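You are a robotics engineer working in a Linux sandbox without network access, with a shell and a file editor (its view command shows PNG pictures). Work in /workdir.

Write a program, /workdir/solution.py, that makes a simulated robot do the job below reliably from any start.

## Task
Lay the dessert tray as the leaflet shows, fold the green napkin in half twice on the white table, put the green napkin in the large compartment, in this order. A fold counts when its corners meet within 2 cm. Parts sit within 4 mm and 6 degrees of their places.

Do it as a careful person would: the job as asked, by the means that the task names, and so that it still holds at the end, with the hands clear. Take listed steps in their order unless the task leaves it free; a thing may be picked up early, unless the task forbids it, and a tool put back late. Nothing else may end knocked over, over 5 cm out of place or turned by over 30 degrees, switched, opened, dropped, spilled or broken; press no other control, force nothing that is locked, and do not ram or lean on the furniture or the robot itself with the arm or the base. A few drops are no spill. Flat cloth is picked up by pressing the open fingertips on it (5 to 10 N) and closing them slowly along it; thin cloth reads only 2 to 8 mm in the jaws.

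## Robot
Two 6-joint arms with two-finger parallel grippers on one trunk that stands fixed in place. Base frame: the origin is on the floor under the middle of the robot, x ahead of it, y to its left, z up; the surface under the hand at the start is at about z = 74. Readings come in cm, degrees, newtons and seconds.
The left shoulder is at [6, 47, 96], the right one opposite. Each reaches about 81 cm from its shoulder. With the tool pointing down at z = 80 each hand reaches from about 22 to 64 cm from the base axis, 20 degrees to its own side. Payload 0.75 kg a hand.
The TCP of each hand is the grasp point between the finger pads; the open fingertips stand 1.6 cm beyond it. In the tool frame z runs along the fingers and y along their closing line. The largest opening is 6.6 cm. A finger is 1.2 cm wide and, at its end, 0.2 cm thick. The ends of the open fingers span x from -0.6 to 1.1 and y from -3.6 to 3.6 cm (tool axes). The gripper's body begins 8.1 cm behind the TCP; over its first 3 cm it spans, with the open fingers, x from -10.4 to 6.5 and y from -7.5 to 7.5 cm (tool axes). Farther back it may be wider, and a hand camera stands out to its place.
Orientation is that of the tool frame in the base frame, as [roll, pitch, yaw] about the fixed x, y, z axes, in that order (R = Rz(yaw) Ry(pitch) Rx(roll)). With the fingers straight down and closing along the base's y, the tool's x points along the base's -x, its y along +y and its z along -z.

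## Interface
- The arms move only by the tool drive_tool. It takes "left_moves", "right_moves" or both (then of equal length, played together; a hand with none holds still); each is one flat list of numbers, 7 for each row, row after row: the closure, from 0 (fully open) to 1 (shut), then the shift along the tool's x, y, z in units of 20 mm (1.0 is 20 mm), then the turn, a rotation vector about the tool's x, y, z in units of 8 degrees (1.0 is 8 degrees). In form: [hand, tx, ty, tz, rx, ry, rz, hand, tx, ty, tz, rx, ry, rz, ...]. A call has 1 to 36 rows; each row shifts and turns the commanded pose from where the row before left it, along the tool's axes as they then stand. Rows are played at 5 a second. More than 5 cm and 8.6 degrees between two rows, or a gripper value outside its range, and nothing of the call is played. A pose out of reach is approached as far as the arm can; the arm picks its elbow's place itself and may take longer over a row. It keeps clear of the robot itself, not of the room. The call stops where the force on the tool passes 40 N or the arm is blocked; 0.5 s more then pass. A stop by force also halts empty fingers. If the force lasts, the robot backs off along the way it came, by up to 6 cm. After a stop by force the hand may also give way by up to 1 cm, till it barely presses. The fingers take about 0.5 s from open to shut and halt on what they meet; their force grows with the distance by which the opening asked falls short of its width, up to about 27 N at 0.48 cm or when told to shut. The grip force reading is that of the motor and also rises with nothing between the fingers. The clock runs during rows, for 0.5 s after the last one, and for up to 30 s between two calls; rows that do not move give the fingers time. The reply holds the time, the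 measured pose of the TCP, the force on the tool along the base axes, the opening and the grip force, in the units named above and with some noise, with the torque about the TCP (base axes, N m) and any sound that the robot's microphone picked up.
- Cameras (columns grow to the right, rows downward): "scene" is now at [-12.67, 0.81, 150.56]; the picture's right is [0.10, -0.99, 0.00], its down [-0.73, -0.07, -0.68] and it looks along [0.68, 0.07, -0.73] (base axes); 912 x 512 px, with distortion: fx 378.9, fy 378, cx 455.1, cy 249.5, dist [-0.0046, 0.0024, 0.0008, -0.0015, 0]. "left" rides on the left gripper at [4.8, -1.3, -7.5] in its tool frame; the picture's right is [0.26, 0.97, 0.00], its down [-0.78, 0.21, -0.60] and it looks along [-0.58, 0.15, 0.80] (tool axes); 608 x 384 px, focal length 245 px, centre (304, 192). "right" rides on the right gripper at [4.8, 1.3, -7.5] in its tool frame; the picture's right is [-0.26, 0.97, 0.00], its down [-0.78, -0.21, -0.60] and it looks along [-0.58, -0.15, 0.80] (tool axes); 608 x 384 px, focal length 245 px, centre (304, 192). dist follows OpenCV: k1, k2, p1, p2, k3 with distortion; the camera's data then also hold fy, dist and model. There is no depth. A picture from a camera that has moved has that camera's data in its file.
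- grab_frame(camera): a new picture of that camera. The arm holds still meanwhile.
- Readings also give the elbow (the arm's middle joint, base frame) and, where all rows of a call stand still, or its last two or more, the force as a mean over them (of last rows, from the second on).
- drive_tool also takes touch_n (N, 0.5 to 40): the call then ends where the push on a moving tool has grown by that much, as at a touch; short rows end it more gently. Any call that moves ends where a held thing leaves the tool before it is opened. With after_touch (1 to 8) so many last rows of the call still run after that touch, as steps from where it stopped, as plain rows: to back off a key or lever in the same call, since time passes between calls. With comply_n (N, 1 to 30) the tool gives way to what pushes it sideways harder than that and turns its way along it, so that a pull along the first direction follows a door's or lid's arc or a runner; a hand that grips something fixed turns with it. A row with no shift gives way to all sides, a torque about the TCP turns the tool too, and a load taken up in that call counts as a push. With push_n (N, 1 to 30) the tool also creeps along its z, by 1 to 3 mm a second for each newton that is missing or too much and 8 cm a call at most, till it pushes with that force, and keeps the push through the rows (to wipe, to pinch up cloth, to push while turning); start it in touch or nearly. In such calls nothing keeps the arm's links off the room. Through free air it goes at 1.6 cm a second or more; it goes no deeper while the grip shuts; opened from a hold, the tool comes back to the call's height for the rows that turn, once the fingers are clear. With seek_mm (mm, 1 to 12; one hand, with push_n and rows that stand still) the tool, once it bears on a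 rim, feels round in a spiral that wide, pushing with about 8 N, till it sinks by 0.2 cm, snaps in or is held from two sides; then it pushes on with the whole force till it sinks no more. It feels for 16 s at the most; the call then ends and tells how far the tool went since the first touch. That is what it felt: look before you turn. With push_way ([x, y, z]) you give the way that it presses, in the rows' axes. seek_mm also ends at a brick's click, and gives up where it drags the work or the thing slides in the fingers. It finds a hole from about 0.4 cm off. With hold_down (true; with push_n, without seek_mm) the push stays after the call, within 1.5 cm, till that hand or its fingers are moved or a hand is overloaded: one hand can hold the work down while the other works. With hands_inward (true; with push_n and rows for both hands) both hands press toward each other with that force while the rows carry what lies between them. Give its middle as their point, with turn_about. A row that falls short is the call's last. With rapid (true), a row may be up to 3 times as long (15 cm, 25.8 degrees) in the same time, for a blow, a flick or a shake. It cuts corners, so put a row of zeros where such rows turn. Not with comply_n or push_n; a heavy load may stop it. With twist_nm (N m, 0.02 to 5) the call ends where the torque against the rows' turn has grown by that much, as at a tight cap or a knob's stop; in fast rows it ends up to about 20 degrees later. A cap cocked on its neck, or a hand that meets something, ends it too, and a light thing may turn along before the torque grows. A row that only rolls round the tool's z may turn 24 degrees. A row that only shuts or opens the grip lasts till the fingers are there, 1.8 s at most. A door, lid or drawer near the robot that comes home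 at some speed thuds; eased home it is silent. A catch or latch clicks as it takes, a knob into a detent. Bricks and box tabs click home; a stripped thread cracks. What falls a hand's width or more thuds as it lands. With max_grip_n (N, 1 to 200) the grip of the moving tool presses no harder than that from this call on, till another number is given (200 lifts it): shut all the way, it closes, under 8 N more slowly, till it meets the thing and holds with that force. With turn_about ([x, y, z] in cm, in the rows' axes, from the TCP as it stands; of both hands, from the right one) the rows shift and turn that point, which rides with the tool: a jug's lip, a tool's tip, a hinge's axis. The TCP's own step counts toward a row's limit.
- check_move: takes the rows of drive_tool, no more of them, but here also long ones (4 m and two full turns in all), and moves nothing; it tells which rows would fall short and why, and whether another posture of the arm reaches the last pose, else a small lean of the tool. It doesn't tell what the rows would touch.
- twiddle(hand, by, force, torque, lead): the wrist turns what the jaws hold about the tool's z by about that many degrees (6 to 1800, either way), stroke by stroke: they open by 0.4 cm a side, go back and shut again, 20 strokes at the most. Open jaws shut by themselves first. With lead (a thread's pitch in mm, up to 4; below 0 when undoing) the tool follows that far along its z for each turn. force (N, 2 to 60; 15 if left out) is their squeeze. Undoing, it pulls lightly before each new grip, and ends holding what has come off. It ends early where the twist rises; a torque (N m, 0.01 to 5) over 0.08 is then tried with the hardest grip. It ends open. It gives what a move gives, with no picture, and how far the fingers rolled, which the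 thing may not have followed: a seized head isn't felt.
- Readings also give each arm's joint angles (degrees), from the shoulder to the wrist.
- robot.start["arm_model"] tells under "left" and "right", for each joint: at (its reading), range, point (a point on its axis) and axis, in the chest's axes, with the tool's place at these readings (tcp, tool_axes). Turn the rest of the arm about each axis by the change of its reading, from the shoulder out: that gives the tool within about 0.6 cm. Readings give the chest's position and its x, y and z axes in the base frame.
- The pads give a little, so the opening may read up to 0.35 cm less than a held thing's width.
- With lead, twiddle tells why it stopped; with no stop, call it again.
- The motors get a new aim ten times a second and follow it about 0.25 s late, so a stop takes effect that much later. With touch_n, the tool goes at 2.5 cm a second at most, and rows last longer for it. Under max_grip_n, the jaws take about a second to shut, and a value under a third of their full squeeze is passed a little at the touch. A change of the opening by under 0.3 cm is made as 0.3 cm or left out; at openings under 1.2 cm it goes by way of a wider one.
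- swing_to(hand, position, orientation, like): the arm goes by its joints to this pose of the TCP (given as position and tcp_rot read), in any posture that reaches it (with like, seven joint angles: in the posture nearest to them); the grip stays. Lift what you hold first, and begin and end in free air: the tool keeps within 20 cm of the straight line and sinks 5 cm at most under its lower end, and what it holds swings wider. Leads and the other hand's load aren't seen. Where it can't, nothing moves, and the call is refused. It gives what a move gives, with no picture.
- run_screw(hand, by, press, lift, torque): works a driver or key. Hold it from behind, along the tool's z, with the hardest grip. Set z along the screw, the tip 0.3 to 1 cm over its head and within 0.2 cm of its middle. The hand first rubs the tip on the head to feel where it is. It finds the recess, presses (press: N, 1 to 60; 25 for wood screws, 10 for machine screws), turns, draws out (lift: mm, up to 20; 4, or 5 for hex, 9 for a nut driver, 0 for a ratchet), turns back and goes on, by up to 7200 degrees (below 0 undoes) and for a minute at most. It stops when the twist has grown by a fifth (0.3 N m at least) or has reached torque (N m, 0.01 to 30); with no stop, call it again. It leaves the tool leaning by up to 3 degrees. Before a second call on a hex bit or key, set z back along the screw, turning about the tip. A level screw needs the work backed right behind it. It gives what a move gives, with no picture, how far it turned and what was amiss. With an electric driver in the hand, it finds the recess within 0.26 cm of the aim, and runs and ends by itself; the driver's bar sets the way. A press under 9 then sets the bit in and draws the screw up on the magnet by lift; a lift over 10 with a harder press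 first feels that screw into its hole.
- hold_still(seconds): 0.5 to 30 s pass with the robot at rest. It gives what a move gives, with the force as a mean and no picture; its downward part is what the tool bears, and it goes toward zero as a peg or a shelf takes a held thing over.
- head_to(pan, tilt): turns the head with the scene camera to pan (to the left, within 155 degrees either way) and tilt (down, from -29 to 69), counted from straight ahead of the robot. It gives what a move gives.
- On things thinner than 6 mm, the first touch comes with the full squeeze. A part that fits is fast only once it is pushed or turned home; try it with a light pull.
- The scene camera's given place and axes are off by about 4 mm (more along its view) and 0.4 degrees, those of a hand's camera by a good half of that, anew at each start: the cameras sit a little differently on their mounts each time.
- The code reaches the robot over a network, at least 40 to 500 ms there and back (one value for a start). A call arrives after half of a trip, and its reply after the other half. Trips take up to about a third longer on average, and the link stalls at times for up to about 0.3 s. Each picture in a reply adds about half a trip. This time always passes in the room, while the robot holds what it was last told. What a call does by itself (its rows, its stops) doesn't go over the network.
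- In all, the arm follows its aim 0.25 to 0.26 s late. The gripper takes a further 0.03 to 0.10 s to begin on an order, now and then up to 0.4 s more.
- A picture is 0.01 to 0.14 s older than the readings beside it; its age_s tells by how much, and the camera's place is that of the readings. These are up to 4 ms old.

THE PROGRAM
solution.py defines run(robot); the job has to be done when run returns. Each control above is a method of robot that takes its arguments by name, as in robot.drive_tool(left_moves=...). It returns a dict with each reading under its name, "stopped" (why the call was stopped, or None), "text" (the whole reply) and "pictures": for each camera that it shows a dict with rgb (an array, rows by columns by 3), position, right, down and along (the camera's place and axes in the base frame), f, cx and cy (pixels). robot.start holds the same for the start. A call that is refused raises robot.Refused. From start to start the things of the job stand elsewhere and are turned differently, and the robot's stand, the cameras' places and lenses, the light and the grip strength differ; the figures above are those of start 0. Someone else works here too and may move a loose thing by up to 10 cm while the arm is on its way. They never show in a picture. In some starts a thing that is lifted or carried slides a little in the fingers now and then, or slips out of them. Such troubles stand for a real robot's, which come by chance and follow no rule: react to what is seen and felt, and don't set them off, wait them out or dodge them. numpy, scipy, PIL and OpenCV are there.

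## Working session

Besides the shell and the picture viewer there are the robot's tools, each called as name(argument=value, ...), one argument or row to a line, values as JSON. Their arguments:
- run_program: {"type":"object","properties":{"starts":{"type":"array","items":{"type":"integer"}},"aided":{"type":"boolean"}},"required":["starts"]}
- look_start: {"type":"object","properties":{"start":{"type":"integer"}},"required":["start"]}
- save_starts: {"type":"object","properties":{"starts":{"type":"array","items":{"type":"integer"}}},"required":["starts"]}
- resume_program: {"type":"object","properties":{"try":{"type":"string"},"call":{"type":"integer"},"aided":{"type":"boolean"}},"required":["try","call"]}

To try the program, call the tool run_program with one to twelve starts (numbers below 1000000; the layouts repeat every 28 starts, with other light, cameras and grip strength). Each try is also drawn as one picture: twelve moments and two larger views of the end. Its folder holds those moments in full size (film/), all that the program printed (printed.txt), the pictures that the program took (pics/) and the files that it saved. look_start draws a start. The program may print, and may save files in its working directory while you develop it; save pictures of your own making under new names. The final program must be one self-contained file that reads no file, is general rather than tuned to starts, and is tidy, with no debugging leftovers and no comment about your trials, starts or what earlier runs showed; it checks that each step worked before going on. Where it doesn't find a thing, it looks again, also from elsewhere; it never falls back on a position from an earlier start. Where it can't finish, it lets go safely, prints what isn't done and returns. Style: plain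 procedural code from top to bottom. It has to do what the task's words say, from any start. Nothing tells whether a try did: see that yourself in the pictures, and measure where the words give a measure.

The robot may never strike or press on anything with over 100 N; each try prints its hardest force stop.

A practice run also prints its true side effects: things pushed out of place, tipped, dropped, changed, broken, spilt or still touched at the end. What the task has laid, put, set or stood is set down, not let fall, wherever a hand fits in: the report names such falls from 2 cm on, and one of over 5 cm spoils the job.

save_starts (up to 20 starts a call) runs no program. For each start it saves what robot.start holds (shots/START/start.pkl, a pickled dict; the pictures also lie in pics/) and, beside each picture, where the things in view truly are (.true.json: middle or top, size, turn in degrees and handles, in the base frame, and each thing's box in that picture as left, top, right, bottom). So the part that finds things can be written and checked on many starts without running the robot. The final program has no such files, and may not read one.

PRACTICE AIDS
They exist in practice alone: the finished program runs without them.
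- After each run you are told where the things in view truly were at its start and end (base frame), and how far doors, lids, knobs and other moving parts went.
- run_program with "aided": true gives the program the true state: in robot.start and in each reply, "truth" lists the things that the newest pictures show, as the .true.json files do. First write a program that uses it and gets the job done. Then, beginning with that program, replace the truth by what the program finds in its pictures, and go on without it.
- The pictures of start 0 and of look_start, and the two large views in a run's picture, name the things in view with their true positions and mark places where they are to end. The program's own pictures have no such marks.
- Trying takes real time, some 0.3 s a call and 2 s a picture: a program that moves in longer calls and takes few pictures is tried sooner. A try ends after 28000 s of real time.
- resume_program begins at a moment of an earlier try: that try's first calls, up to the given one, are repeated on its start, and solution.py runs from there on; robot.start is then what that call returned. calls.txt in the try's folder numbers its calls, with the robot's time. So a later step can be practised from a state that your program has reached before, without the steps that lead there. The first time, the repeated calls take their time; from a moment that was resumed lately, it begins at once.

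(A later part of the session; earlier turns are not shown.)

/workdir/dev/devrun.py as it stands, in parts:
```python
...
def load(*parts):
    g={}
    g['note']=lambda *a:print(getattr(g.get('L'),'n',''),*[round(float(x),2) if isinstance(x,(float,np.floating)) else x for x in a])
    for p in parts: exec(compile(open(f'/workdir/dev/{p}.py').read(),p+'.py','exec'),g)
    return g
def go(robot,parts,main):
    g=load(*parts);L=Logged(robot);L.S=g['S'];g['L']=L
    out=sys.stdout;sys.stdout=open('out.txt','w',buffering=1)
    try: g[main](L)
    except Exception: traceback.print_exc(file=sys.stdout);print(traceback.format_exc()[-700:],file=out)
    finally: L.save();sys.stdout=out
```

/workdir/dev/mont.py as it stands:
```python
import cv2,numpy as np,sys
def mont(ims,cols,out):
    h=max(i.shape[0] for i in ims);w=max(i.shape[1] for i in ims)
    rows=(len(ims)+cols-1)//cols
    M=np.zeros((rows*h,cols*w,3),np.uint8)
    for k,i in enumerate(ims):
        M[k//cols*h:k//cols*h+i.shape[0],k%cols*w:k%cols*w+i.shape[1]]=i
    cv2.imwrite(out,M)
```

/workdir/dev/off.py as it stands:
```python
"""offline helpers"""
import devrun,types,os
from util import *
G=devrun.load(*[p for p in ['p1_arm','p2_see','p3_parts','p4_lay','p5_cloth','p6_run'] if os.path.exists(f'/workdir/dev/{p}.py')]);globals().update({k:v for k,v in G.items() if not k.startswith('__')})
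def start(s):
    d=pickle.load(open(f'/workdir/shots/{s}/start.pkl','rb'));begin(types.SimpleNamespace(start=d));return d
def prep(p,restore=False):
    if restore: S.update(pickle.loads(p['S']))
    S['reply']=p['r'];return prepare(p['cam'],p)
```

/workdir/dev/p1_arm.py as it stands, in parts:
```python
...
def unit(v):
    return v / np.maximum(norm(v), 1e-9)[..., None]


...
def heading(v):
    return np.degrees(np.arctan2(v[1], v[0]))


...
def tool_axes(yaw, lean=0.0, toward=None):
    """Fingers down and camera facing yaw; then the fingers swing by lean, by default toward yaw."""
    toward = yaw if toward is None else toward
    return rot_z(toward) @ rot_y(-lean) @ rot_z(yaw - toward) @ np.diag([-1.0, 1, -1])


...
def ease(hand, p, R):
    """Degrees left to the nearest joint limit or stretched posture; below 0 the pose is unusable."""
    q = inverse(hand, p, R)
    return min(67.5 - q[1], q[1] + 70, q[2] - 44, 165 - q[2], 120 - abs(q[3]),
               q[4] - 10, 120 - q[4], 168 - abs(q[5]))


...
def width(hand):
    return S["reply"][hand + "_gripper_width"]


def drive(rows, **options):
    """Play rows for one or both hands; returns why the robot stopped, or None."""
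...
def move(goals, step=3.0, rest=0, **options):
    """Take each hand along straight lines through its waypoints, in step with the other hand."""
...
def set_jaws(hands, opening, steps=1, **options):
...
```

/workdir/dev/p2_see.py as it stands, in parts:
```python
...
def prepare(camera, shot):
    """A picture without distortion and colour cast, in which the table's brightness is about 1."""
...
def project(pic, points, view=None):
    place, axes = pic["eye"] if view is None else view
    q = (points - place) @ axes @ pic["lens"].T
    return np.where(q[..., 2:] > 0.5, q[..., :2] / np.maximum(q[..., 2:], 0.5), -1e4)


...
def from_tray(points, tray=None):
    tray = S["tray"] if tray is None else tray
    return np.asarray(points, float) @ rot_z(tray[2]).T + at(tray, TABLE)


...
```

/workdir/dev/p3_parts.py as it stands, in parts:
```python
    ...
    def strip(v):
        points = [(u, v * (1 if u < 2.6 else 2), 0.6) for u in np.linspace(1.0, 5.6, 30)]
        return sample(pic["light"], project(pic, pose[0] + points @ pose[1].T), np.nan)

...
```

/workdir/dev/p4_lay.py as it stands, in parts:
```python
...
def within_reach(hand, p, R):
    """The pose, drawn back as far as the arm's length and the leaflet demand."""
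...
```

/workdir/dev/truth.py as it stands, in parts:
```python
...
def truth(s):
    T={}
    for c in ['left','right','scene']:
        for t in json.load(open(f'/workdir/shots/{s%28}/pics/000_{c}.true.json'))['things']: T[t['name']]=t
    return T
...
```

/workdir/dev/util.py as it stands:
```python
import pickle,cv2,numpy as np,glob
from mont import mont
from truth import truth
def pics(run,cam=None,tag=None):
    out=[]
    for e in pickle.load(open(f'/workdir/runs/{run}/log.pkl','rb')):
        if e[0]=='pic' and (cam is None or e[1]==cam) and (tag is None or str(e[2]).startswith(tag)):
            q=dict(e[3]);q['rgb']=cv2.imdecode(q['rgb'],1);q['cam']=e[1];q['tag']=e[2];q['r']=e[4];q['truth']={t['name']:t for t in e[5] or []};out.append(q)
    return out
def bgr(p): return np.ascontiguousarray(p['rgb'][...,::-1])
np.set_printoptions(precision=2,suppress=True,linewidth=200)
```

```bash
cd /workdir; ls; ls runs; ls shots | head -50; ls shots/0 shots/0/pics; cat dev/truth.py; python -c "
import json
d=json.load(open('shots/0/pics/000_scene.true.json'))
for t in (d if isinstance(d,list) else d.get('things',d)):
    if 'napkin' in str(t): print(t)
"; cat dev/v.py; cat dev/res.sh; cat dev/lg.py; cat dev/tr.py
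```

```text
dev
pics
runs
shots
solution.py
start0
003_start0
004_start0
004_start12
004_start2
004_start8
005_start0
005_start5
005_start8
006_start11
006_start16
006_start20
006_start21
007_start11
007_start12
007_start2
008_start0
008_start10
008_start19
008_start3
008_start5
008_start7
009_start19
010_start10
010_start19
010_start25
010_start27
010_start4
010_start7
011_start19
011_start23
011_start25
011_start27
011_start4
011_start5
012_start13
012_start15
012_start17
012_start23
012_start4
012_start5
0
1
10
11
12
13
14
15
16
17
18
19
2
20
21
22
23
24
25
26
27
3
4
5
6
7
8
9
shots/0:
pics
start.pkl

shots/0/pics:
000_left.json
000_left.png
000_left.true.json
000_right.json
000_right.png
000_right.true.json
000_scene.json
000_scene.png
000_scene.true.json
import json,pickle,numpy as np
def truth(s):
    T={}
    for c in ['left','right','scene']:
        for t in json.load(open(f'/workdir/shots/{s%28}/pics/000_{c}.true.json'))['things']: T[t['name']]=t
    return T
if __name__=='__main__':
  for s in range(28):
    T=truth(s);o=[]
    for n in ['mousse glass','cherry','cream jug','jug lid','macaron','small spoon']:
        if n not in T: o.append('--');continue
        c=np.array(T[n]['centre'][:2]);o.append(f"{n.split()[-1][:3]} {np.linalg.norm(c-[6,47]):.0f}/{np.linalg.norm(c-[6,-47]):.0f}")
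    t=T['dessert tray'];a=np.radians(t['yaw']);v=np.array([-np.sin(a),np.cos(a)]);c=np.array(t['centre'][:2])
    print(s,' '.join(o),'| tray',c,t['yaw'],'spoonplace %.0f comp %.0f'%(np.linalg.norm(c-14*v-[6,-47]),np.linalg.norm(c+7.2*v-[6,-47])),T.get('white table',{}).get('top'),T.get('dessert tray leaflet',{}).get('centre'))
{'name': 'green napkin', 'centre': [46.1, 29.7, 76.3], 'corners': [[37.6, 36.0, 74.1], [46.9, 21.0, 74.1], [52.0, 20.3, 77.1], [45.2, 42.9, 74.5]], 'top_z': 80.8, 'own_corners': [[51.5, 28.7, 74.1], [48.9, 20.3, 74.1], [41.5, 24.0, 74.1], [47.7, 41.0, 74.1]], 'lies_open': 0.21, 'box': [311, 251, 410, 306]}
"""v.py run n1 n2 ... : pictures with the program's beliefs; flag z = zoom"""
from off import *
import sys
def draw(raw):
    q=prep(raw,True);im=np.uint8(np.clip(q['rgb'][...,::-1]*210,0,255)).copy()
    for n,pose in S.get('parts',{}).items():
        for h,_ in hulls(q,n,pose):
            if h.min()>-5000: cv2.polylines(im,[np.int32(h*8)],True,(0,255,0),1,cv2.LINE_AA,3)
    cs,_=cv2.findContours(np.uint8(q['fingers']>0),cv2.RETR_LIST,cv2.CHAIN_APPROX_NONE);cv2.drawContours(im,cs,-1,(0,0,255),1)
    if q['camera']=='scene': im=im[70:454,150:758].copy()
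    return cv2.putText(im,f"{raw['n']} {raw['who'].split('>')[-2]}",(5,20),0,.6,(0,255,255),2)
if __name__=='__main__':
    ims=[]
    for a in sys.argv[1:]:
        if '_' in a: P={p['n']:p for p in pics(a)};continue
        ims.append(draw(P[min(k for k in P if k>=int(a))]))
    mont(ims,3 if len(ims)!=4 else 2,'a.png')
#!/bin/bash
# summary of runs with prefix $1
for d in /workdir/runs/$1_start*; do echo "== ${d##*/} $(grep ^real $d/out.txt) plans $(grep -c PLAN $d/out.txt) puts $(grep -c ' put ' $d/out.txt)"; grep -e UNFIN -e STOP -e DROP -e 'no tray' -e Error $d/out.txt | cut -c1-110 | head -6; grep RESULT $d/out.txt | cut -c8- | tr '\n' '|'; echo; done
"""lg.py run a b: calls"""
from off import *
import sys
run,a,b=sys.argv[1],int(sys.argv[2]),int(sys.argv[3])
for e in pickle.load(open(f'/workdir/runs/{run}/log.pkl','rb')):
    if e[0]=='pic':
        if e[3]['n']<=b: S.update(pickle.loads(e[3]['S']))
        continue
    if a<=e[4]<=b:
        S['reply']=r=e[3]
        for h in SIDE:
            if h+'_moves' in e[1]:
                m=np.reshape(e[1][h+'_moves'],(-1,7));print(e[4],e[2].replace('>follow>drive','')[-22:],h[0],len(m),'cmd',tcp(h)[1]@m[:,1:4].sum(0)*2,'tcp',tcp(h)[0],'F',np.round(r[h+'_force']).astype(int),'w',r[h+'_gripper_width'],r[h+'_grip_force'],(r['stopped'] or '')[:25])
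from off import *
import sys
for run in sys.argv[2:]:
  last=None
  for raw in pics(run):
    t=raw['truth'].get(sys.argv[1])
    if t:
      v=(t['centre'],t['yaw'],t.get('tilt'))
      if v!=last: print(run,raw['n'],raw['who'][-30:],*v);last=v
```

```bash
cd /workdir; cd dev; cat > e.py <<'E'
from off import *
ims=[]
for s in range(0,28):
    im=cv2.imread(f'/workdir/shots/{s}/pics/000_scene.png');import json
    t=[t for t in json.load(open(f'/workdir/shots/{s}/pics/000_scene.true.json'))['things'] if t['name']==NAPKIN]
    T=truth(s)[NAPKIN];print(s,T['centre'],T['top_z'],T['lies_open'],np.array(T['own_corners']).round().astype(int).tolist())
    if not t: continue
    b=t[0]['box'];cx,cy=(b[0]+b[2])//2,(b[1]+b[3])//2
    d=start(s);pic=prepare('scene',d['pictures']['scene'])
    c=cv2.resize(im[cy-48:cy+48,cx-72:cx+72],None,fx=2.5,fy=2.5,interpolation=cv2.INTER_CUBIC)
    for k,p in enumerate(project(pic,np.array(T['own_corners']))):
        q=np.int32((p-[cx-72,cy-48])*2.5);cv2.circle(c,q.tolist(),2,(0,0,255),-1);cv2.putText(c,str(k+1),q.tolist(),0,.4,(0,0,255))
    ims.append(cv2.putText(c,str(s),(3,15),0,.5,(255,0,0)))
mont(ims,5,'a.png')
E
python e.py
```

```text
0 [46.1, 29.7, 76.3] 80.8 0.21 [[52, 29, 74], [49, 20, 74], [42, 24, 74], [48, 41, 74]]
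1 [51.2, 21.5, 76.4] 81.1 0.22 [[56, 23, 74], [54, 12, 74], [50, 14, 76], [47, 35, 74]]
2 [50.8, 21.2, 76.4] 80.5 0.22 [[55, 18, 74], [49, 11, 74], [46, 18, 79], [59, 33, 74]]
3 [51.3, 13.0, 76.2] 80.9 0.21 [[57, 10, 74], [51, 4, 75], [46, 8, 76], [56, 22, 74]]
4 [58.4, 29.5, 76.5] 80.9 0.18 [[63, 29, 74], [60, 20, 75], [56, 26, 79], [56, 42, 74]]
5 [46.5, 28.4, 76.2] 80.6 0.2 [[51, 26, 74], [45, 19, 74], [40, 28, 74], [50, 42, 74]]
6 [43.1, 23.7, 76.1] 80.7 0.19 [[50, 22, 74], [48, 15, 74], [40, 20, 74], [46, 36, 74]]
7 [56.0, 28.9, 76.4] 81.0 0.22 [[60, 26, 74], [53, 20, 74], [49, 28, 74], [64, 42, 74]]
8 [53.2, 22.6, 76.3] 80.9 0.19 [[58, 21, 74], [53, 14, 74], [47, 21, 74], [54, 36, 74]]
9 [50.3, 25.1, 76.3] 81.3 0.21 [[57, 21, 74], [50, 14, 74], [44, 23, 76], [57, 33, 74]]
10 [52.2, 31.4, 76.4] 81.1 0.2 [[57, 29, 74], [53, 22, 75], [48, 31, 74], [57, 43, 74]]
11 [38.7, 30.9, 76.1] 81.2 0.21 [[44, 32, 74], [42, 23, 74], [35, 23, 76], [40, 43, 74]]
12 [47.4, 19.9, 76.3] 81.5 0.22 [[51, 17, 74], [44, 11, 74], [41, 16, 74], [56, 30, 74]]
13 [45.9, 25.6, 76.6] 81.3 0.2 [[52, 21, 74], [45, 15, 74], [38, 24, 76], [50, 39, 76]]
14 [52.7, 17.6, 76.6] 82.3 0.21 [[58, 16, 74], [52, 8, 74], [49, 14, 74], [57, 32, 74]]
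15 [52.6, 36.3, 76.5] 81.1 0.19 [[57, 36, 74], [57, 26, 75], [52, 30, 78], [49, 49, 74]]
16 [48.1, 20.7, 76.5] 80.9 0.22 [[52, 21, 74], [51, 11, 76], [43, 15, 74], [50, 34, 74]]
17 [56.1, 34.4, 76.1] 80.9 0.21 [[61, 32, 74], [54, 25, 74], [50, 31, 76], [65, 43, 74]]
18 [45.1, 33.4, 76.8] 81.5 0.2 [[50, 35, 74], [45, 26, 74], [42, 28, 76], [48, 48, 74]]
19 [44.3, 26.5, 76.3] 81.4 0.24 [[51, 24, 74], [47, 17, 75], [36, 23, 74], [53, 38, 74]]
20 [47.2, 29.5, 76.5] 81.5 0.2 [[53, 28, 74], [48, 20, 75], [41, 29, 74], [53, 40, 74]]
21 [52.4, 15.4, 76.1] 80.7 0.27 [[60, 13, 74], [54, 4, 74], [46, 14, 75], [55, 29, 74]]
22 [47.2, 17.4, 76.2] 80.3 0.19 [[51, 16, 74], [50, 7, 75], [40, 15, 75], [48, 29, 74]]
23 [51.0, 19.8, 76.0] 80.3 0.19 [[56, 15, 74], [49, 9, 76], [44, 26, 77], [58, 29, 74]]
24 [38.7, 25.0, 76.1] 81.1 0.23 [[46, 24, 74], [41, 15, 74], [33, 21, 74], [42, 38, 74]]
25 [49.5, 24.7, 76.0] 80.4 0.22 [[55, 26, 74], [54, 16, 75], [48, 18, 76], [48, 37, 74]]
26 [55.7, 11.9, 76.1] 80.8 0.19 [[59, 10, 74], [57, 2, 76], [54, 8, 76], [56, 24, 74]]
27 [54.4, 22.0, 76.2] 81.5 0.22 [[60, 20, 74], [54, 13, 74], [49, 17, 74], [60, 33, 74]]
```

View /workdir/dev/a.png

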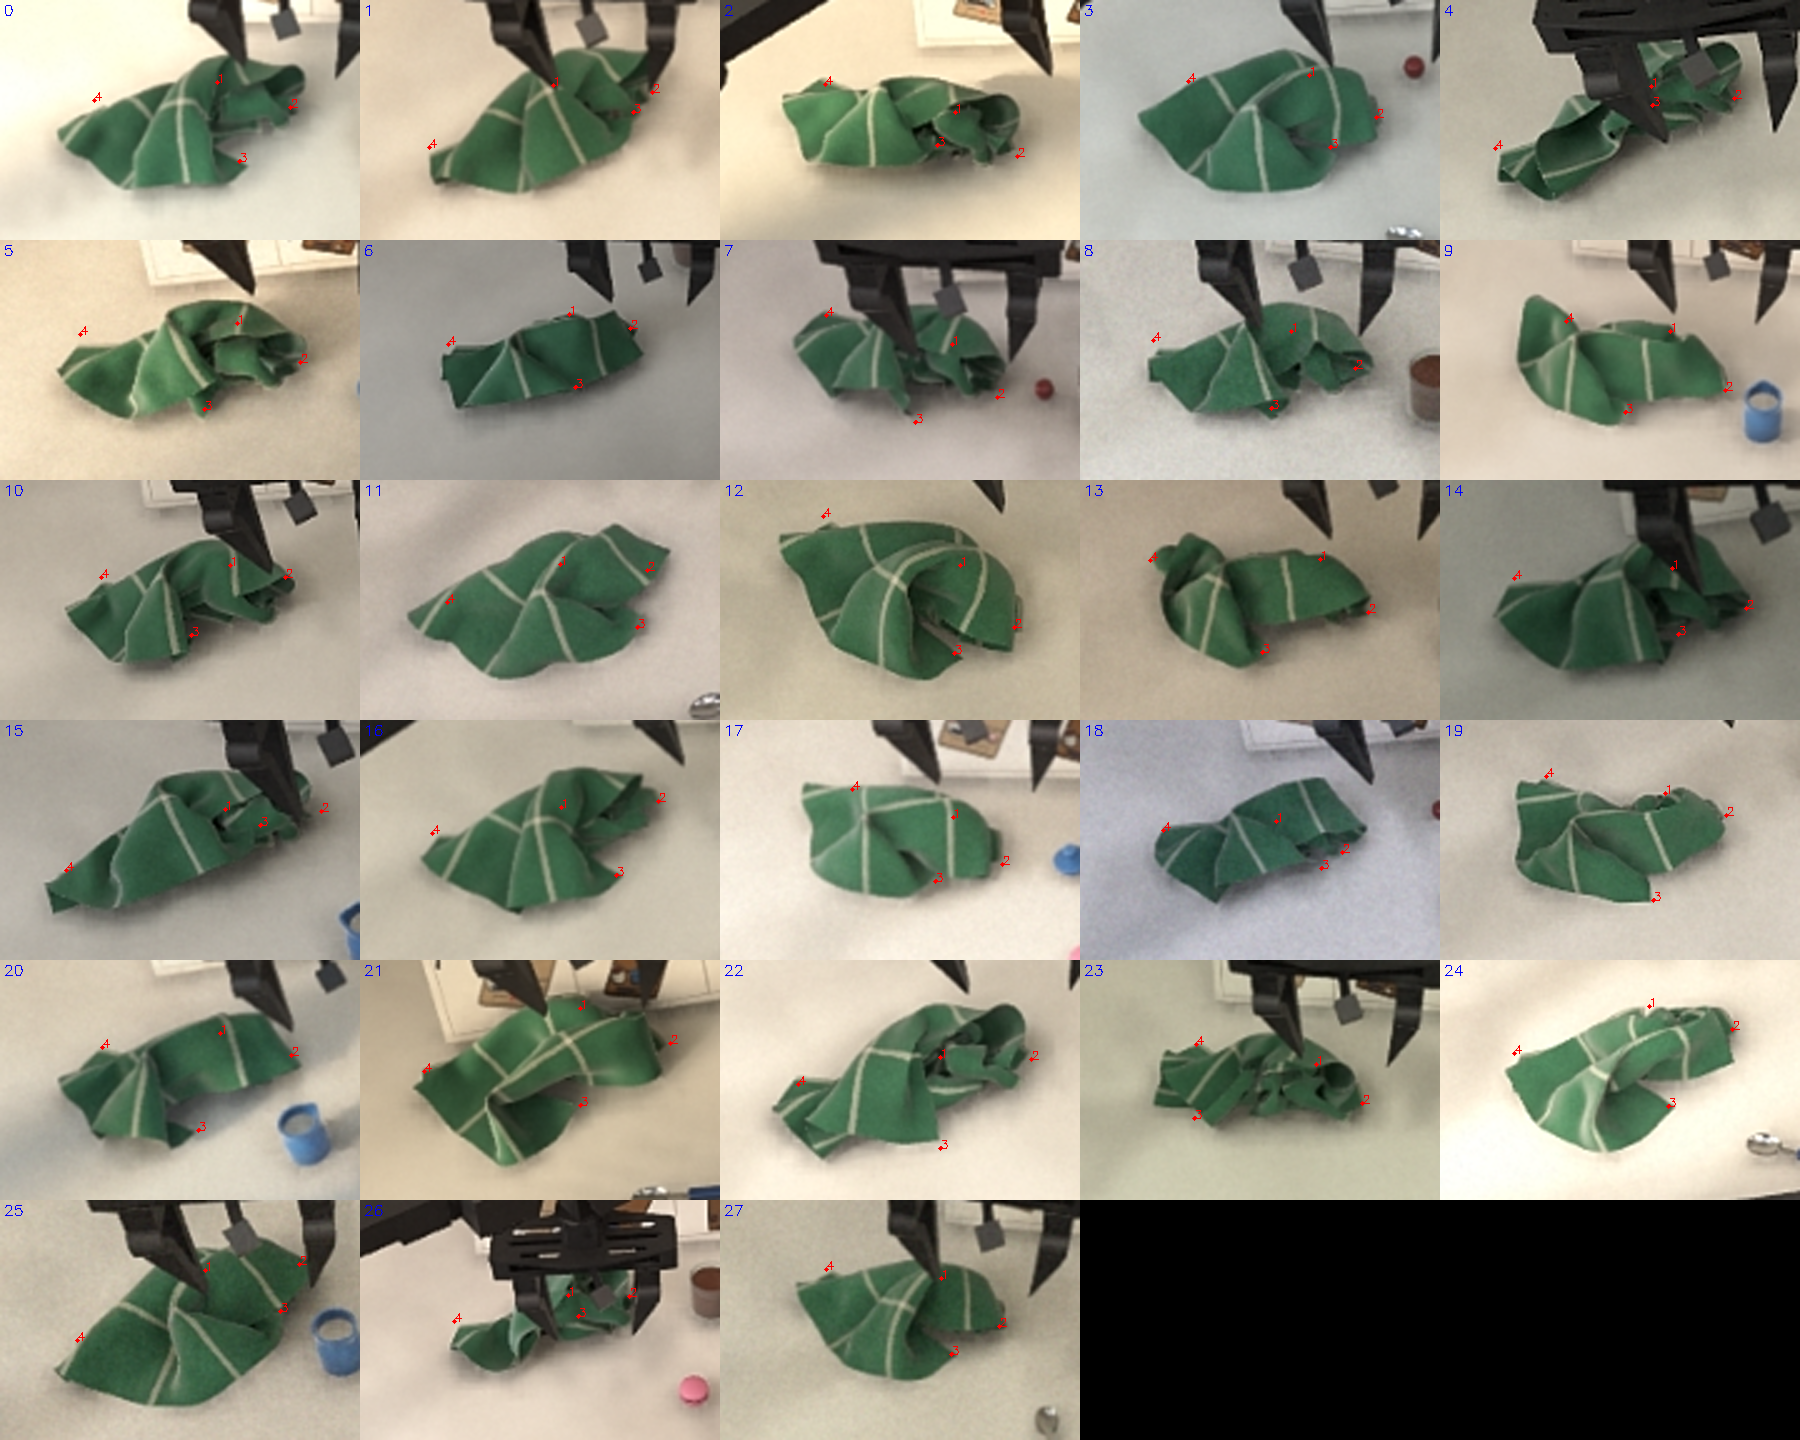

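```bash
cd /workdir/dev; tail -3 ../runs/012_start4/calls.txt; head -3 ../runs/012_start4/calls.txt; ls ../runs/012_start4; du -sh ../runs; df -h /workdir | tail -1; python - <<'E'
from off import *
for s in range(28):
    T=truth(s);t=T[TRAY];d=start(s);S['tray']=np.r_[t['centre'][:2],t['yaw']]
    c=from_tray([[a*11.3,b*18.5,0] for a in(-1,1) for b in (-1,1)])[:,:2]
    lf=T.get('dessert tray leaflet');tb=T.get('white table')
    print(s,'yaw',t['yaw'],'comp',from_tray(COMPARTMENT)[:2].round(),'leftmost',c[np.argsort(-c[:,1])[:2]].round().tolist(),'leaf',lf and (lf['centre'][:2],lf['yaw']),tb and tb.get('top'))
E
python -c "import torch" ; pip list 2>/dev/null | head -60; which gcc g++ cc clang
```

```text
463 628.4 s grab_frame
464 633.2 s drive_tool
465 633.4 s grab_frame
1 4.6 s drive_tool
2 5.8 s head_to
3 6.0 s grab_frame
calls.txt
film
film.png
log.pkl
out.txt
pics
printed.txt
solution.py
2.8G	../runs
/dev/vda        252G  4.3G   77G   6% /
0 yaw -95.0 comp [ 57. -27.] leftmost [[32.0, -14.0], [69.0, -17.0]] leaf ([71.9, 15.4], -86.0) [52.5, 10.0, 74.0]
1 yaw 4.0 comp [ 54. -33.] leftmost [[64.0, -21.0], [42.0, -23.0]] leaf None [62.5, 0.0, 74.0]
2 yaw 178.0 comp [ 38. -48.] leftmost [[27.0, -22.0], [50.0, -23.0]] leaf ([74.2, 2.2], -87.0) [52.5, 0.0, 74.0]
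3 yaw -172.0 comp [ 46. -53.] leftmost [[53.0, -26.0], [31.0, -29.0]] leaf None [57.5, -5.0, 74.0]
4 yaw 178.0 comp [ 52. -37.] leftmost [[42.0, -11.0], [64.0, -12.0]] leaf None [62.5, 10.0, 74.0]
5 yaw 75.0 comp [ 51. -26.] leftmost [[43.0, -13.0], [79.0, -22.0]] leaf None [52.5, 10.0, 74.0]
6 yaw -100.0 comp [ 58. -37.] leftmost [[34.0, -21.0], [71.0, -28.0]] leaf ([75.3, 13.2], -93.0) [57.5, 5.0, 74.0]
7 yaw -88.0 comp [ 58. -25.] leftmost [[69.0, -14.0], [32.0, -15.0]] leaf None [62.5, 10.0, 74.0]
8 yaw -80.0 comp [ 61. -34.] leftmost [[70.0, -21.0], [34.0, -27.0]] leaf None [57.5, 5.0, 74.0]
9 yaw -18.0 comp [ 54. -28.] leftmost [[46.0, -14.0], [68.0, -21.0]] leaf ([77.6, 15.2], -87.0) [57.5, 5.0, 74.0]
10 yaw -89.0 comp [ 64. -34.] leftmost [[75.0, -23.0], [39.0, -23.0]] leaf None [57.5, 10.0, 74.0]
11 yaw -87.0 comp [ 56. -26.] leftmost [[67.0, -14.0], [30.0, -16.0]] leaf ([71.2, 11.6], -90.0) [52.5, 10.0, 74.0]
12 yaw 87.0 comp [ 41. -45.] leftmost [[31.0, -33.0], [68.0, -35.0]] leaf ([75.0, 1.5], -90.0) [52.5, 0.0, 74.0]
13 yaw -91.0 comp [ 69. -31.] leftmost [[43.0, -19.0], [80.0, -20.0]] leaf None [57.5, 5.0, 74.0]
14 yaw -86.0 comp [ 59. -42.] leftmost [[69.0, -30.0], [32.0, -32.0]] leaf None [57.5, -5.0, 74.0]
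15 yaw -177.0 comp [ 40. -33.] leftmost [[50.0, -7.0], [27.0, -8.0]] leaf None None
16 yaw -91.0 comp [ 53. -36.] leftmost [[27.0, -24.0], [64.0, -25.0]] leaf ([72.3, -0.5], -94.0) [52.5, 0.0, 74.0]
17 yaw -102.0 comp [ 62. -25.] leftmost [[40.0, -9.0], [76.0, -17.0]] leaf ([76.0, 17.2], -89.0) [57.5, 15.0, 74.0]
18 yaw -180.0 comp [ 48. -36.] leftmost [[60.0, -10.0], [37.0, -10.0]] leaf ([72.1, 20.6], -82.0) [52.5, 10.0, 74.0]
19 yaw -178.0 comp [ 42. -43.] leftmost [[52.0, -17.0], [30.0, -18.0]] leaf None None
20 yaw -91.0 comp [ 56. -34.] leftmost [[31.0, -22.0], [68.0, -23.0]] leaf ([73.6, 15.6], -86.0) [52.5, 10.0, 74.0]
21 yaw -101.0 comp [ 56. -44.] leftmost [[32.0, -28.0], [69.0, -35.0]] leaf ([68.1, 6.3], -87.0) [57.5, -5.0, 74.0]
22 yaw -98.0 comp [ 59. -38.] leftmost [[35.0, -24.0], [72.0, -29.0]] leaf None [62.5, 0.0, 74.0]
23 yaw 80.0 comp [ 51. -37.] leftmost [[42.0, -24.0], [78.0, -30.0]] leaf ([74.3, 7.5], -90.0) [52.5, 0.0, 74.0]
24 yaw -94.0 comp [ 62. -27.] leftmost [[37.0, -14.0], [74.0, -17.0]] leaf ([74.1, 10.0], -90.0) [52.5, 10.0, 74.0]
25 yaw 175.0 comp [ 53. -42.] leftmost [[44.0, -16.0], [67.0, -18.0]] leaf None [62.5, 5.0, 74.0]
26 yaw -80.0 comp [ 56. -41.] leftmost [[65.0, -28.0], [28.0, -35.0]] leaf None [57.5, -5.0, 74.0]
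27 yaw -94.0 comp [ 55. -42.] leftmost [[30.0, -29.0], [67.0, -31.0]] leaf None [57.5, 5.0, 74.0]Traceback (most recent call last):
  File "<string>", line 1, in <module>
    import torch
ModuleNotFoundError: No module named 'torch'
which: no gcc in (/usr/local/sbin:/usr/local/bin:/usr/sbin:/usr/bin:/sbin:/bin)
which: no g++ in (/usr/local/sbin:/usr/local/bin:/usr/sbin:/usr/bin:/sbin:/bin)
which: no cc in (/usr/local/sbin:/usr/local/bin:/usr/sbin:/usr/bin:/sbin:/bin)
which: no clang in (/usr/local/sbin:/usr/local/bin:/usr/sbin:/usr/bin:/sbin:/bin)
```

```bash
cd /workdir/dev; mkdir -p ck; cat > xc.py <<'E'
import pickle,glob,os,time
START=int(os.getcwd().split('start')[-1].split('_')[0]) if 'start' in os.getcwd() else 0
def restore(robot):
    f=f"/workdir/dev/ck/{START}_{robot.start['t']:.1f}.pkl"
    if os.path.exists(f): st=pickle.load(open(f,'rb'))
    else:
        fs=glob.glob(f"/workdir/dev/ck/{START}_*.pkl");f=min(fs,key=lambda f:abs(float(f.split('_')[-1][:-4])-robot.start['t']));print('nearest',f,robot.start['t']);st=pickle.load(open(f,'rb'))
    S.update(st);S.update(robot=robot,reply=robot.start)
def ck(tag):
    r=S['robot'].hold_still(seconds=0.5);S['reply']=r
    pickle.dump({a:b for a,b in S.items() if a not in('robot','reply')},open(f"/workdir/dev/ck/{START}_{r['t']:.1f}.pkl",'wb'));note('CHECKPOINT',tag,r['t'])
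def snapshot(tag,*cams):
    L.tag=tag
    for c in cams or ['scene']: S['robot'].grab_frame(camera=c)
    L.tag='';t=L.truth[NAPKIN];note(tag,'open',t['lies_open'],'top',t['top_z'],np.array(t['own_corners']).round(1).tolist(),'w',width('left'),width('right'),'real',round(time.time()-L.t0))
    return np.array(t['own_corners'])
E
python - <<'E'
from off import *
for run in ['012_start%d'%s for s in (4,5,13,15,17,23)]+['008_start0','008_start3','010_start7','010_start10']:
    p=pics(run)[-1];l=open(f'/workdir/runs/{run}/calls.txt').read().strip().split('\n')[-1].split()
    open(f"ck/{run.split('start')[1]}_{l[1]}.pkl",'wb').write(p['S']);print(run,l,pickle.loads(p['S'])['edge'],pickle.loads(p['S'])['leaflet'],pickle.loads(p['S'])['tray'])
E
cat > x4.py <<'E'
def best_pose(hand,spot,yaws,leans=(0,15,-15,30,-30,40,50,60)):
    o=[]
    for yaw in yaws:
        for lean in leans:
            R=tool_axes(yaw,lean);p=spot-R@[0.4,0,TIP];e=ease(hand,p,R)
            o.append(((lean/25)**2+4*np.exp(-e/10)+1000*(e<0),yaw,lean,p,R))
    c=min(o,key=lambda c:c[0]);note('pose',hand,c[:3]);return c
def pinch(hand,spot,yaws,opening=3.6,force=6):
    c,yaw,lean,p,R=best_pose(hand,at(spot,TABLE+0.25),yaws)
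    p0,R0=tcp(hand)
    set_jaws([hand],opening,max_grip_n=200)
    move({hand:[within_reach(hand,at(q,max(q[2],84)),Q) for q,Q in [(p0,R0)]+way(hand,p-8*R[:,2],R)]+[(p-5*R[:,2],R)]},rest=1)
    move({hand:[(p+0.6*UP,R)]},step=1.0,rest=1)
    drive({hand:[[S['closure'][hand],0,0,0,0,0,0]]*4},push_n=force)
    z=tcp(hand)[0]-p
    snapshot('pressed',hand)
    set_jaws([hand],0,8,push_n=force)
    move({hand:[(tcp(hand)[0]+3*UP,R)]},step=1.0,rest=1)
    note('pinched',z,width(hand))
    snapshot('pinched',hand)
    return width(hand)>0.03
def main(robot):
    restore(robot);C=snapshot('start');e=S['edge']
    cen=np.array(L.truth[NAPKIN]['centre']);d=unit(at(cen-C[3],0))
    for k in range(3):
        if pinch('left',C[3]+(2+k)*d,[heading(d)+a for a in (0,20,-20,40,180)]): break
    R=tool_axes(-60,60)
    move({'left':[(at(tcp('left')[0],90)-[4,0,0],tcp('left')[1])]});
    move({'left':way('left',np.array([e+15,8,116.]),R)},rest=4)
    snapshot('hang')
    move({'left':[(np.array([e+15,0,114.]),R),(np.array([e+15,20,96.]),tool_axes(-70,45)),(np.array([e+15,42,78.]),tool_axes(-90,20)),(np.array([e+15,46,77.]),tool_axes(-90,10))]},step=2,rest=2)
    snapshot('laid','scene','left')
    ck('laid1')
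E
cat > /workdir/solution.py <<'E'
import sys; sys.path.insert(0,'/workdir/dev')
import devrun
def run(robot): devrun.go(robot,['p1_arm','p2_see','p3_parts','p4_lay','xc','x4'],'main')
E
```

```text
012_start4 ['465', '633.4', 's', 'grab_frame'] 30.0 [71.  8.  3.] [ 52.92 -29.64 178.61]
012_start5 ['376', '551.6', 's', 'grab_frame'] 21.5 [58.5 14.5  4. ] [ 56.66 -28.84  74.87]
012_start13 ['351', '462.7', 's', 'grab_frame'] 24.75 [68.  9. -4.] [ 61.23 -30.12 -90.55]
012_start15 ['453', '600.5', 's', 'grab_frame'] 25.25 [69.  18.5  0. ] [  39.4   -25.62 -177.09]
012_start17 ['506', '859.5', 's', 'grab_frame'] 25.0 [66. 17.  3.] [  55.36  -23.57 -102.01]
012_start23 ['279', '410.8', 's', 'grab_frame'] 22.0 [64.5  6.5 -1. ] [ 47.74 -37.1   79.7 ]
008_start0 ['312', '563.0', 's', 'grab_frame'] 21.75 [61.5 14.   6. ] [ 48.88 -26.19 -94.62]
008_start3 ['276', '427.8', 's', 'grab_frame'] 25.0 [ 67. -11.   6.] [  44.53  -46.02 -171.28]
010_start7 ['482', '626.6', 's', 'grab_frame'] 30.25 [71.5  9.5  6. ] [ 51.2  -25.53 -88.22]
010_start10 ['364', '492.7', 's', 'grab_frame'] 25.0 [67. 19.  1.] [ 57.   -34.11 -88.94]
```

resume_program(
  try="012_start23",
  call=279,
  aided=true,
)

```text
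start 23: the program ran to its end; ended at 460 s after 25 calls; force stops 0; side effects: dt napkin is still touched; picture: runs/013_start23/film.png
truly, at the start (base frame, cm): dessert tray middle [58.2, -38.3, 75.0], turned 80.0 degrees; mousse glass middle [36.9, -15.8, 77.2], turned 90.0 degrees; cherry middle [43.6, -9.2, 75.0], turned 107.0 degrees; cream jug middle [54.9, -18.6, 76.5], turned -154.0 degrees; jug lid middle [59.9, -10.6, 75.3], turned 75.0 degrees; macaron middle [57.0, -3.2, 75.0], turned 27.0 degrees; small spoon middle [25.1, -19.7, 74.5], turned -113.0 degrees; green napkin middle [51.0, 19.8, 76.0], its own corners [[55.7, 14.7, 74.1], [48.9, 8.7, 75.7], [44.3, 25.9, 77.4], [58.0, 29.0, 74.1]], 19% lying open; white table top [52.5, 0.0, 74.0], turned -90.0 degrees; large compartment top [51.1, -37.1, 74.5], turned 80.0 degrees; dessert tray leaflet middle [74.3, 7.5, 87.3], turned -90.0 degrees
truly, at the end (base frame, cm): dessert tray middle [48.3, -36.7, 75.0], turned 80.0 degrees; mousse glass middle [55.6, -45.0, 77.8], turned -56.0 degrees; cherry middle [55.5, -45.2, 81.1], turned 142.0 degrees; cream jug middle [56.8, -37.7, 77.1], turned 81.0 degrees; jug lid middle [56.9, -37.7, 80.1], turned 20.0 degrees; macaron middle [57.9, -30.8, 75.6], turned -103.0 degrees; small spoon middle [63.0, -39.3, 75.1], turned 79.0 degrees; green napkin middle [35.2, 27.0, 75.4], its own corners [[48.3, 20.8, 74.8], [30.9, 6.3, 74.4], [39.7, 24.9, 74.1], [37.4, 48.9, 74.9]], 50% lying open; white table top [52.5, 0.0, 74.0], turned -90.0 degrees; large compartment top [41.2, -35.5, 74.5], turned 80.0 degrees
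```

resume_program(
  try="012_start13",
  call=351,
  aided=true,
)

```text
start 13: the program ran to its end; ended at 494 s after 17 calls; force stops 0; side effects: dt napkin is still touched; picture: runs/014_start13/film.png
truly, at the start (base frame, cm): dessert tray middle [61.4, -30.6, 75.0], turned -91.0 degrees; mousse glass middle [41.7, 4.1, 77.2], turned 146.0 degrees; cherry middle [44.0, -3.8, 75.0], turned -116.0 degrees; cream jug middle [51.9, -4.7, 76.5], turned -53.0 degrees; jug lid middle [50.0, 2.2, 75.3], turned 180.0 degrees; macaron middle [60.2, -2.6, 75.0], turned -1.0 degrees; small spoon middle [35.1, -12.7, 74.5], turned 85.0 degrees; green napkin middle [45.9, 25.6, 76.6], its own corners [[51.9, 21.0, 74.1], [44.6, 14.7, 74.1], [37.7, 24.3, 76.3], [50.0, 39.3, 75.6]], 20% lying open; white table top [57.5, 5.0, 74.0], turned -90.0 degrees; large compartment top [68.7, -30.7, 74.5], turned -91.0 degrees
truly, at the end (base frame, cm): dessert tray middle [61.2, -30.5, 75.0], turned -91.0 degrees; mousse glass middle [52.9, -23.2, 77.8], turned 55.0 degrees; cherry middle [52.8, -23.4, 81.1], turned -133.0 degrees; cream jug middle [52.8, -30.9, 77.1], turned -92.0 degrees; jug lid middle [52.8, -30.9, 80.1], turned -2.0 degrees; macaron middle [52.7, -37.7, 75.6], turned 13.0 degrees; small spoon middle [46.3, -30.0, 75.1], turned -91.0 degrees; green napkin middle [39.0, 27.6, 75.4], its own corners [[44.0, 20.4, 74.1], [31.1, 8.9, 74.1], [45.1, 32.3, 74.1], [40.7, 46.7, 75.0]], 35% lying open; white table top [57.5, 5.0, 74.0], turned -90.0 degrees; large compartment top [68.5, -30.7, 74.5], turned -91.0 degrees
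truly, parts that move: light switch rocker turns from -7 (shut) to 7 (open) degrees: 7 at the start, 7 to 7 on the way, 7 at the end
```

resume_program(
  try="012_start5",
  call=376,
  aided=true,
)

```text
start 5: the program ran to its end; ended at 612 s after 33 calls; force stops 0; side effects: none; picture: runs/015_start5/film.png
truly, at the start (base frame, cm): dessert tray middle [57.8, -28.3, 75.0], turned 75.0 degrees; mousse glass middle [38.1, 0.0, 77.2], turned -117.0 degrees; cherry middle [53.2, -8.0, 75.0], turned -3.0 degrees; cream jug middle [48.7, 4.9, 76.5], turned -57.0 degrees; jug lid middle [41.8, 10.9, 75.3], turned -10.0 degrees; macaron middle [37.3, -8.0, 75.0], turned -42.0 degrees; small spoon middle [25.5, 1.1, 74.5], turned 124.0 degrees; green napkin middle [46.5, 28.4, 76.2], its own corners [[50.8, 26.1, 74.1], [45.1, 19.0, 74.1], [39.9, 27.9, 74.1], [50.4, 42.4, 74.1]], 20% lying open; white table top [52.5, 10.0, 74.0], turned -90.0 degrees; large compartment top [50.8, -26.5, 74.5], turned 75.0 degrees
truly, at the end (base frame, cm): dessert tray middle [57.6, -28.5, 75.0], turned 75.0 degrees; mousse glass middle [63.9, -37.6, 77.8], turned 168.0 degrees; cherry middle [63.7, -37.4, 81.1], turned -63.0 degrees; cream jug middle [65.8, -30.2, 77.1], turned 74.0 degrees; jug lid middle [65.7, -30.2, 80.1], turned -69.0 degrees; macaron middle [67.9, -23.5, 75.6], turned 137.0 degrees; small spoon middle [72.0, -32.7, 75.1], turned 74.0 degrees; green napkin middle [46.9, 28.5, 76.1], its own corners [[50.8, 26.1, 74.1], [45.0, 18.9, 74.1], [39.7, 28.2, 74.1], [54.4, 41.5, 74.1]], 20% lying open; white table top [52.5, 10.0, 74.0], turned -90.0 degrees; large compartment top [50.6, -26.6, 74.5], turned 75.0 degrees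; dessert tray leaflet middle [68.8, 15.8, 87.3], turned -86.0 degrees
truly, parts that move: light switch rocker turns from -7 (shut) to 7 (open) degrees: 7 at the start, 7 to 7 on the way, 7 at the end
```

```bash
cd /workdir/runs; for d in 013* 014* 015*; do echo == $d; stat -c '%w %y' $d/out.txt; cut -c1-200 $d/out.txt; done; head -3 013*/calls.txt; tail -2 013*/calls.txt; cd ../dev; cat > sv.py <<'E'
"""sv.py cam tagprefix(,..) runs...: montage of raw pictures"""
from util import *
import sys
cam,tags=sys.argv[1],sys.argv[2].split(',');ims=[]
for pat in sys.argv[3:]:
  for d in sorted(glob.glob(f'/workdir/runs/{pat}*')):
    run=d.split('/')[-1]
    for p in pics(run):
        if (cam=='all' or p['cam']==cam or cam=='hand' and p['cam']!='scene') and any(str(p['tag']).startswith(t) or t==str(p['n']) for t in tags):
            im=bgr(p)
            if p['cam']=='scene': im=cv2.resize(im[100:420,130:637],(608,384),interpolation=cv2.INTER_CUBIC)
            ims.append(cv2.putText(im,f"{run} {p['n']} {p['tag']}",(5,18),0,.55,(0,255,255),2))
n=len(ims)
if n>12: ims=[cv2.resize(i,(456,288),interpolation=cv2.INTER_AREA) for i in ims]
mont(ims,4 if n>12 else 3 if n!=4 else 2,'a.png');print(n)
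E
python sv.py all pressed,pinched,hang,laid 013 014 015
```

```text
== 013_start23
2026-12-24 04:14:57.377404471 +0000 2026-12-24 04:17:46.445396879 +0000
1 start open 0.19 top 80.3 [[55.7, 14.7, 74.1], [48.9, 8.7, 75.7], [44.3, 25.9, 77.4], [58.0, 29.0, 74.1]] w 6.59 6.59 real 2
1 pose left (np.float64(0.8990580693313557), np.float64(-147.26640190097714), 0)
6 pressed open 0.19 top 80.3 [[55.7, 14.7, 74.1], [48.9, 8.7, 75.7], [44.3, 25.9, 77.4], [58.0, 29.0, 74.1]] w 3.6 6.59 real 12
8 pinched [ 0.18 -0.1  -0.28] 0.0
9 pinched open 0.19 top 80.2 [[55.7, 14.7, 74.1], [48.9, 8.7, 75.7], [44.6, 26.2, 77.4], [59.6, 27.6, 74.1]] w 0.0 6.59 real 24
9 pose left (np.float64(0.8512897382268847), np.float64(-147.26640190097714), 0)
14 pressed open 0.2 top 80.3 [[55.7, 14.7, 74.1], [49.0, 8.7, 75.8], [44.2, 26.2, 77.2], [59.4, 28.4, 74.1]] w 3.64 6.59 real 36
16 pinched [ 0.   -0.04 -0.27] 0.18
17 pinched open 0.19 top 80.0 [[55.7, 14.7, 74.1], [49.0, 8.8, 75.9], [44.1, 25.9, 76.0], [59.5, 26.6, 77.5]] w 0.18 6.59 real 79
20 hang open 0.15 top 117.3 [[46.2, 3.7, 93.3], [35.4, -0.3, 78.3], [42.6, 10.4, 88.8], [37.1, 10.1, 113.3]] w 0.18 6.59 real 121
24 laid open 0.5 top 78.8 [[48.3, 20.8, 74.8], [30.9, 6.3, 74.4], [39.7, 24.9, 74.1], [37.3, 48.9, 74.8]] w 0.18 6.59 real 165
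25 CHECKPOINT laid1 460.1
real 169
== 014_start13
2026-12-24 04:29:37.769364934 +0000 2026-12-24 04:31:03.125361101 +0000
1 start open 0.2 top 81.3 [[51.9, 21.0, 74.1], [44.6, 14.7, 74.1], [37.7, 24.3, 76.3], [50.0, 39.3, 75.6]] w 3.29 6.58 real 2
1 pose left (np.float64(0.17851617545706566), np.float64(-126.66086796410413), 0)
6 pressed open 0.22 top 81.3 [[51.9, 21.0, 74.1], [44.6, 14.7, 74.1], [36.3, 25.8, 76.1], [49.9, 39.3, 74.0]] w 3.59 6.58 real 18
8 pinched [ 0.2  -0.   -0.22] 0.21
9 pinched open 0.2 top 81.6 [[51.9, 20.9, 74.1], [44.9, 14.6, 74.1], [36.1, 26.1, 76.0], [51.3, 38.1, 76.7]] w 0.21 6.58 real 32
12 hang open 0.12 top 117.5 [[40.2, 10.3, 90.8], [40.8, -0.9, 81.4], [43.4, 10.3, 97.2], [40.5, 7.0, 113.5]] w 0.21 6.58 real 51
16 laid open 0.35 top 78.5 [[44.0, 20.4, 74.1], [31.1, 8.9, 74.1], [45.1, 32.3, 74.1], [40.7, 46.7, 75.0]] w 0.21 6.58 real 83
17 CHECKPOINT laid1 493.7
real 85
== 015_start5
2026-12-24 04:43:10.809328421 +0000 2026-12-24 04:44:55.813323706 +0000
1 start open 0.2 top 80.6 [[50.8, 26.1, 74.1], [45.1, 19.0, 74.1], [39.9, 27.9, 74.1], [50.4, 42.4, 74.1]] w 3.29 3.47 real 2
1 pose left (np.float64(0.17490823157534), np.float64(-125.56631782485681), 0)
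6 pressed open 0.2 top 80.6 [[50.8, 26.1, 74.1], [45.1, 19.0, 74.1], [39.9, 27.9, 74.1], [50.5, 42.4, 74.0]] w 3.63 3.47 real 14
8 pinched [ 0.03 -0.05 -0.13] 0.0
9 pinched open 0.2 top 80.5 [[50.8, 26.1, 74.1], [45.1, 19.0, 74.1], [39.8, 27.8, 74.1], [52.0, 42.1, 74.1]] w 0.0 3.47 real 27
9 pose left (np.float64(0.17246013682811615), np.float64(-125.56631782485681), 0)
14 pressed open 0.2 top 80.5 [[50.8, 26.1, 74.1], [45.1, 19.0, 74.1], [39.8, 27.8, 74.1], [52.1, 42.1, 74.1]] w 3.63 3.47 real 35
16 pinched [ 0.02 -0.   -0.1 ] 0.0
17 pinched open 0.2 top 80.4 [[50.8, 26.1, 74.1], [45.0, 18.9, 74.1], [39.8, 27.8, 74.1], [53.6, 41.1, 74.1]] w 0.0 3.47 real 49
17 pose left (np.float64(0.1705679632414944), np.float64(-125.56631782485681), 0)
22 pressed open 0.2 top 80.4 [[50.8, 26.1, 74.1], [45.1, 18.9, 74.1], [39.7, 27.8, 74.1], [52.7, 42.3, 74.1]] w 3.63 3.47 real 62
24 pinched [-0.06  0.04 -0.12] 0.0
25 pinched open 0.2 top 80.2 [[50.8, 26.1, 74.1], [45.0, 18.9, 74.1], [39.7, 28.2, 74.1], [54.4, 41.5, 74.1]] w 0.0 3.47 real 85
28 hang open 0.2 top 80.2 [[50.8, 26.1, 74.1], [45.0, 18.9, 74.1], [39.7, 28.2, 74.1], [54.4, 41.5, 74.1]] w 0.0 3.47 real 93
32 laid open 0.2 top 80.2 [[50.8, 26.1, 74.1], [45.0, 18.9, 74.1], [39.7, 28.2, 74.1], [54.4, 41.5, 74.1]] w 0.0 3.47 real 104
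33 CHECKPOINT laid1 611.6
real 105
1 4.6 s drive_tool
2 5.8 s head_to
3 6.0 s grab_frame
303 458.9 s grab_frame
304 460.1 s hold_still
21
```

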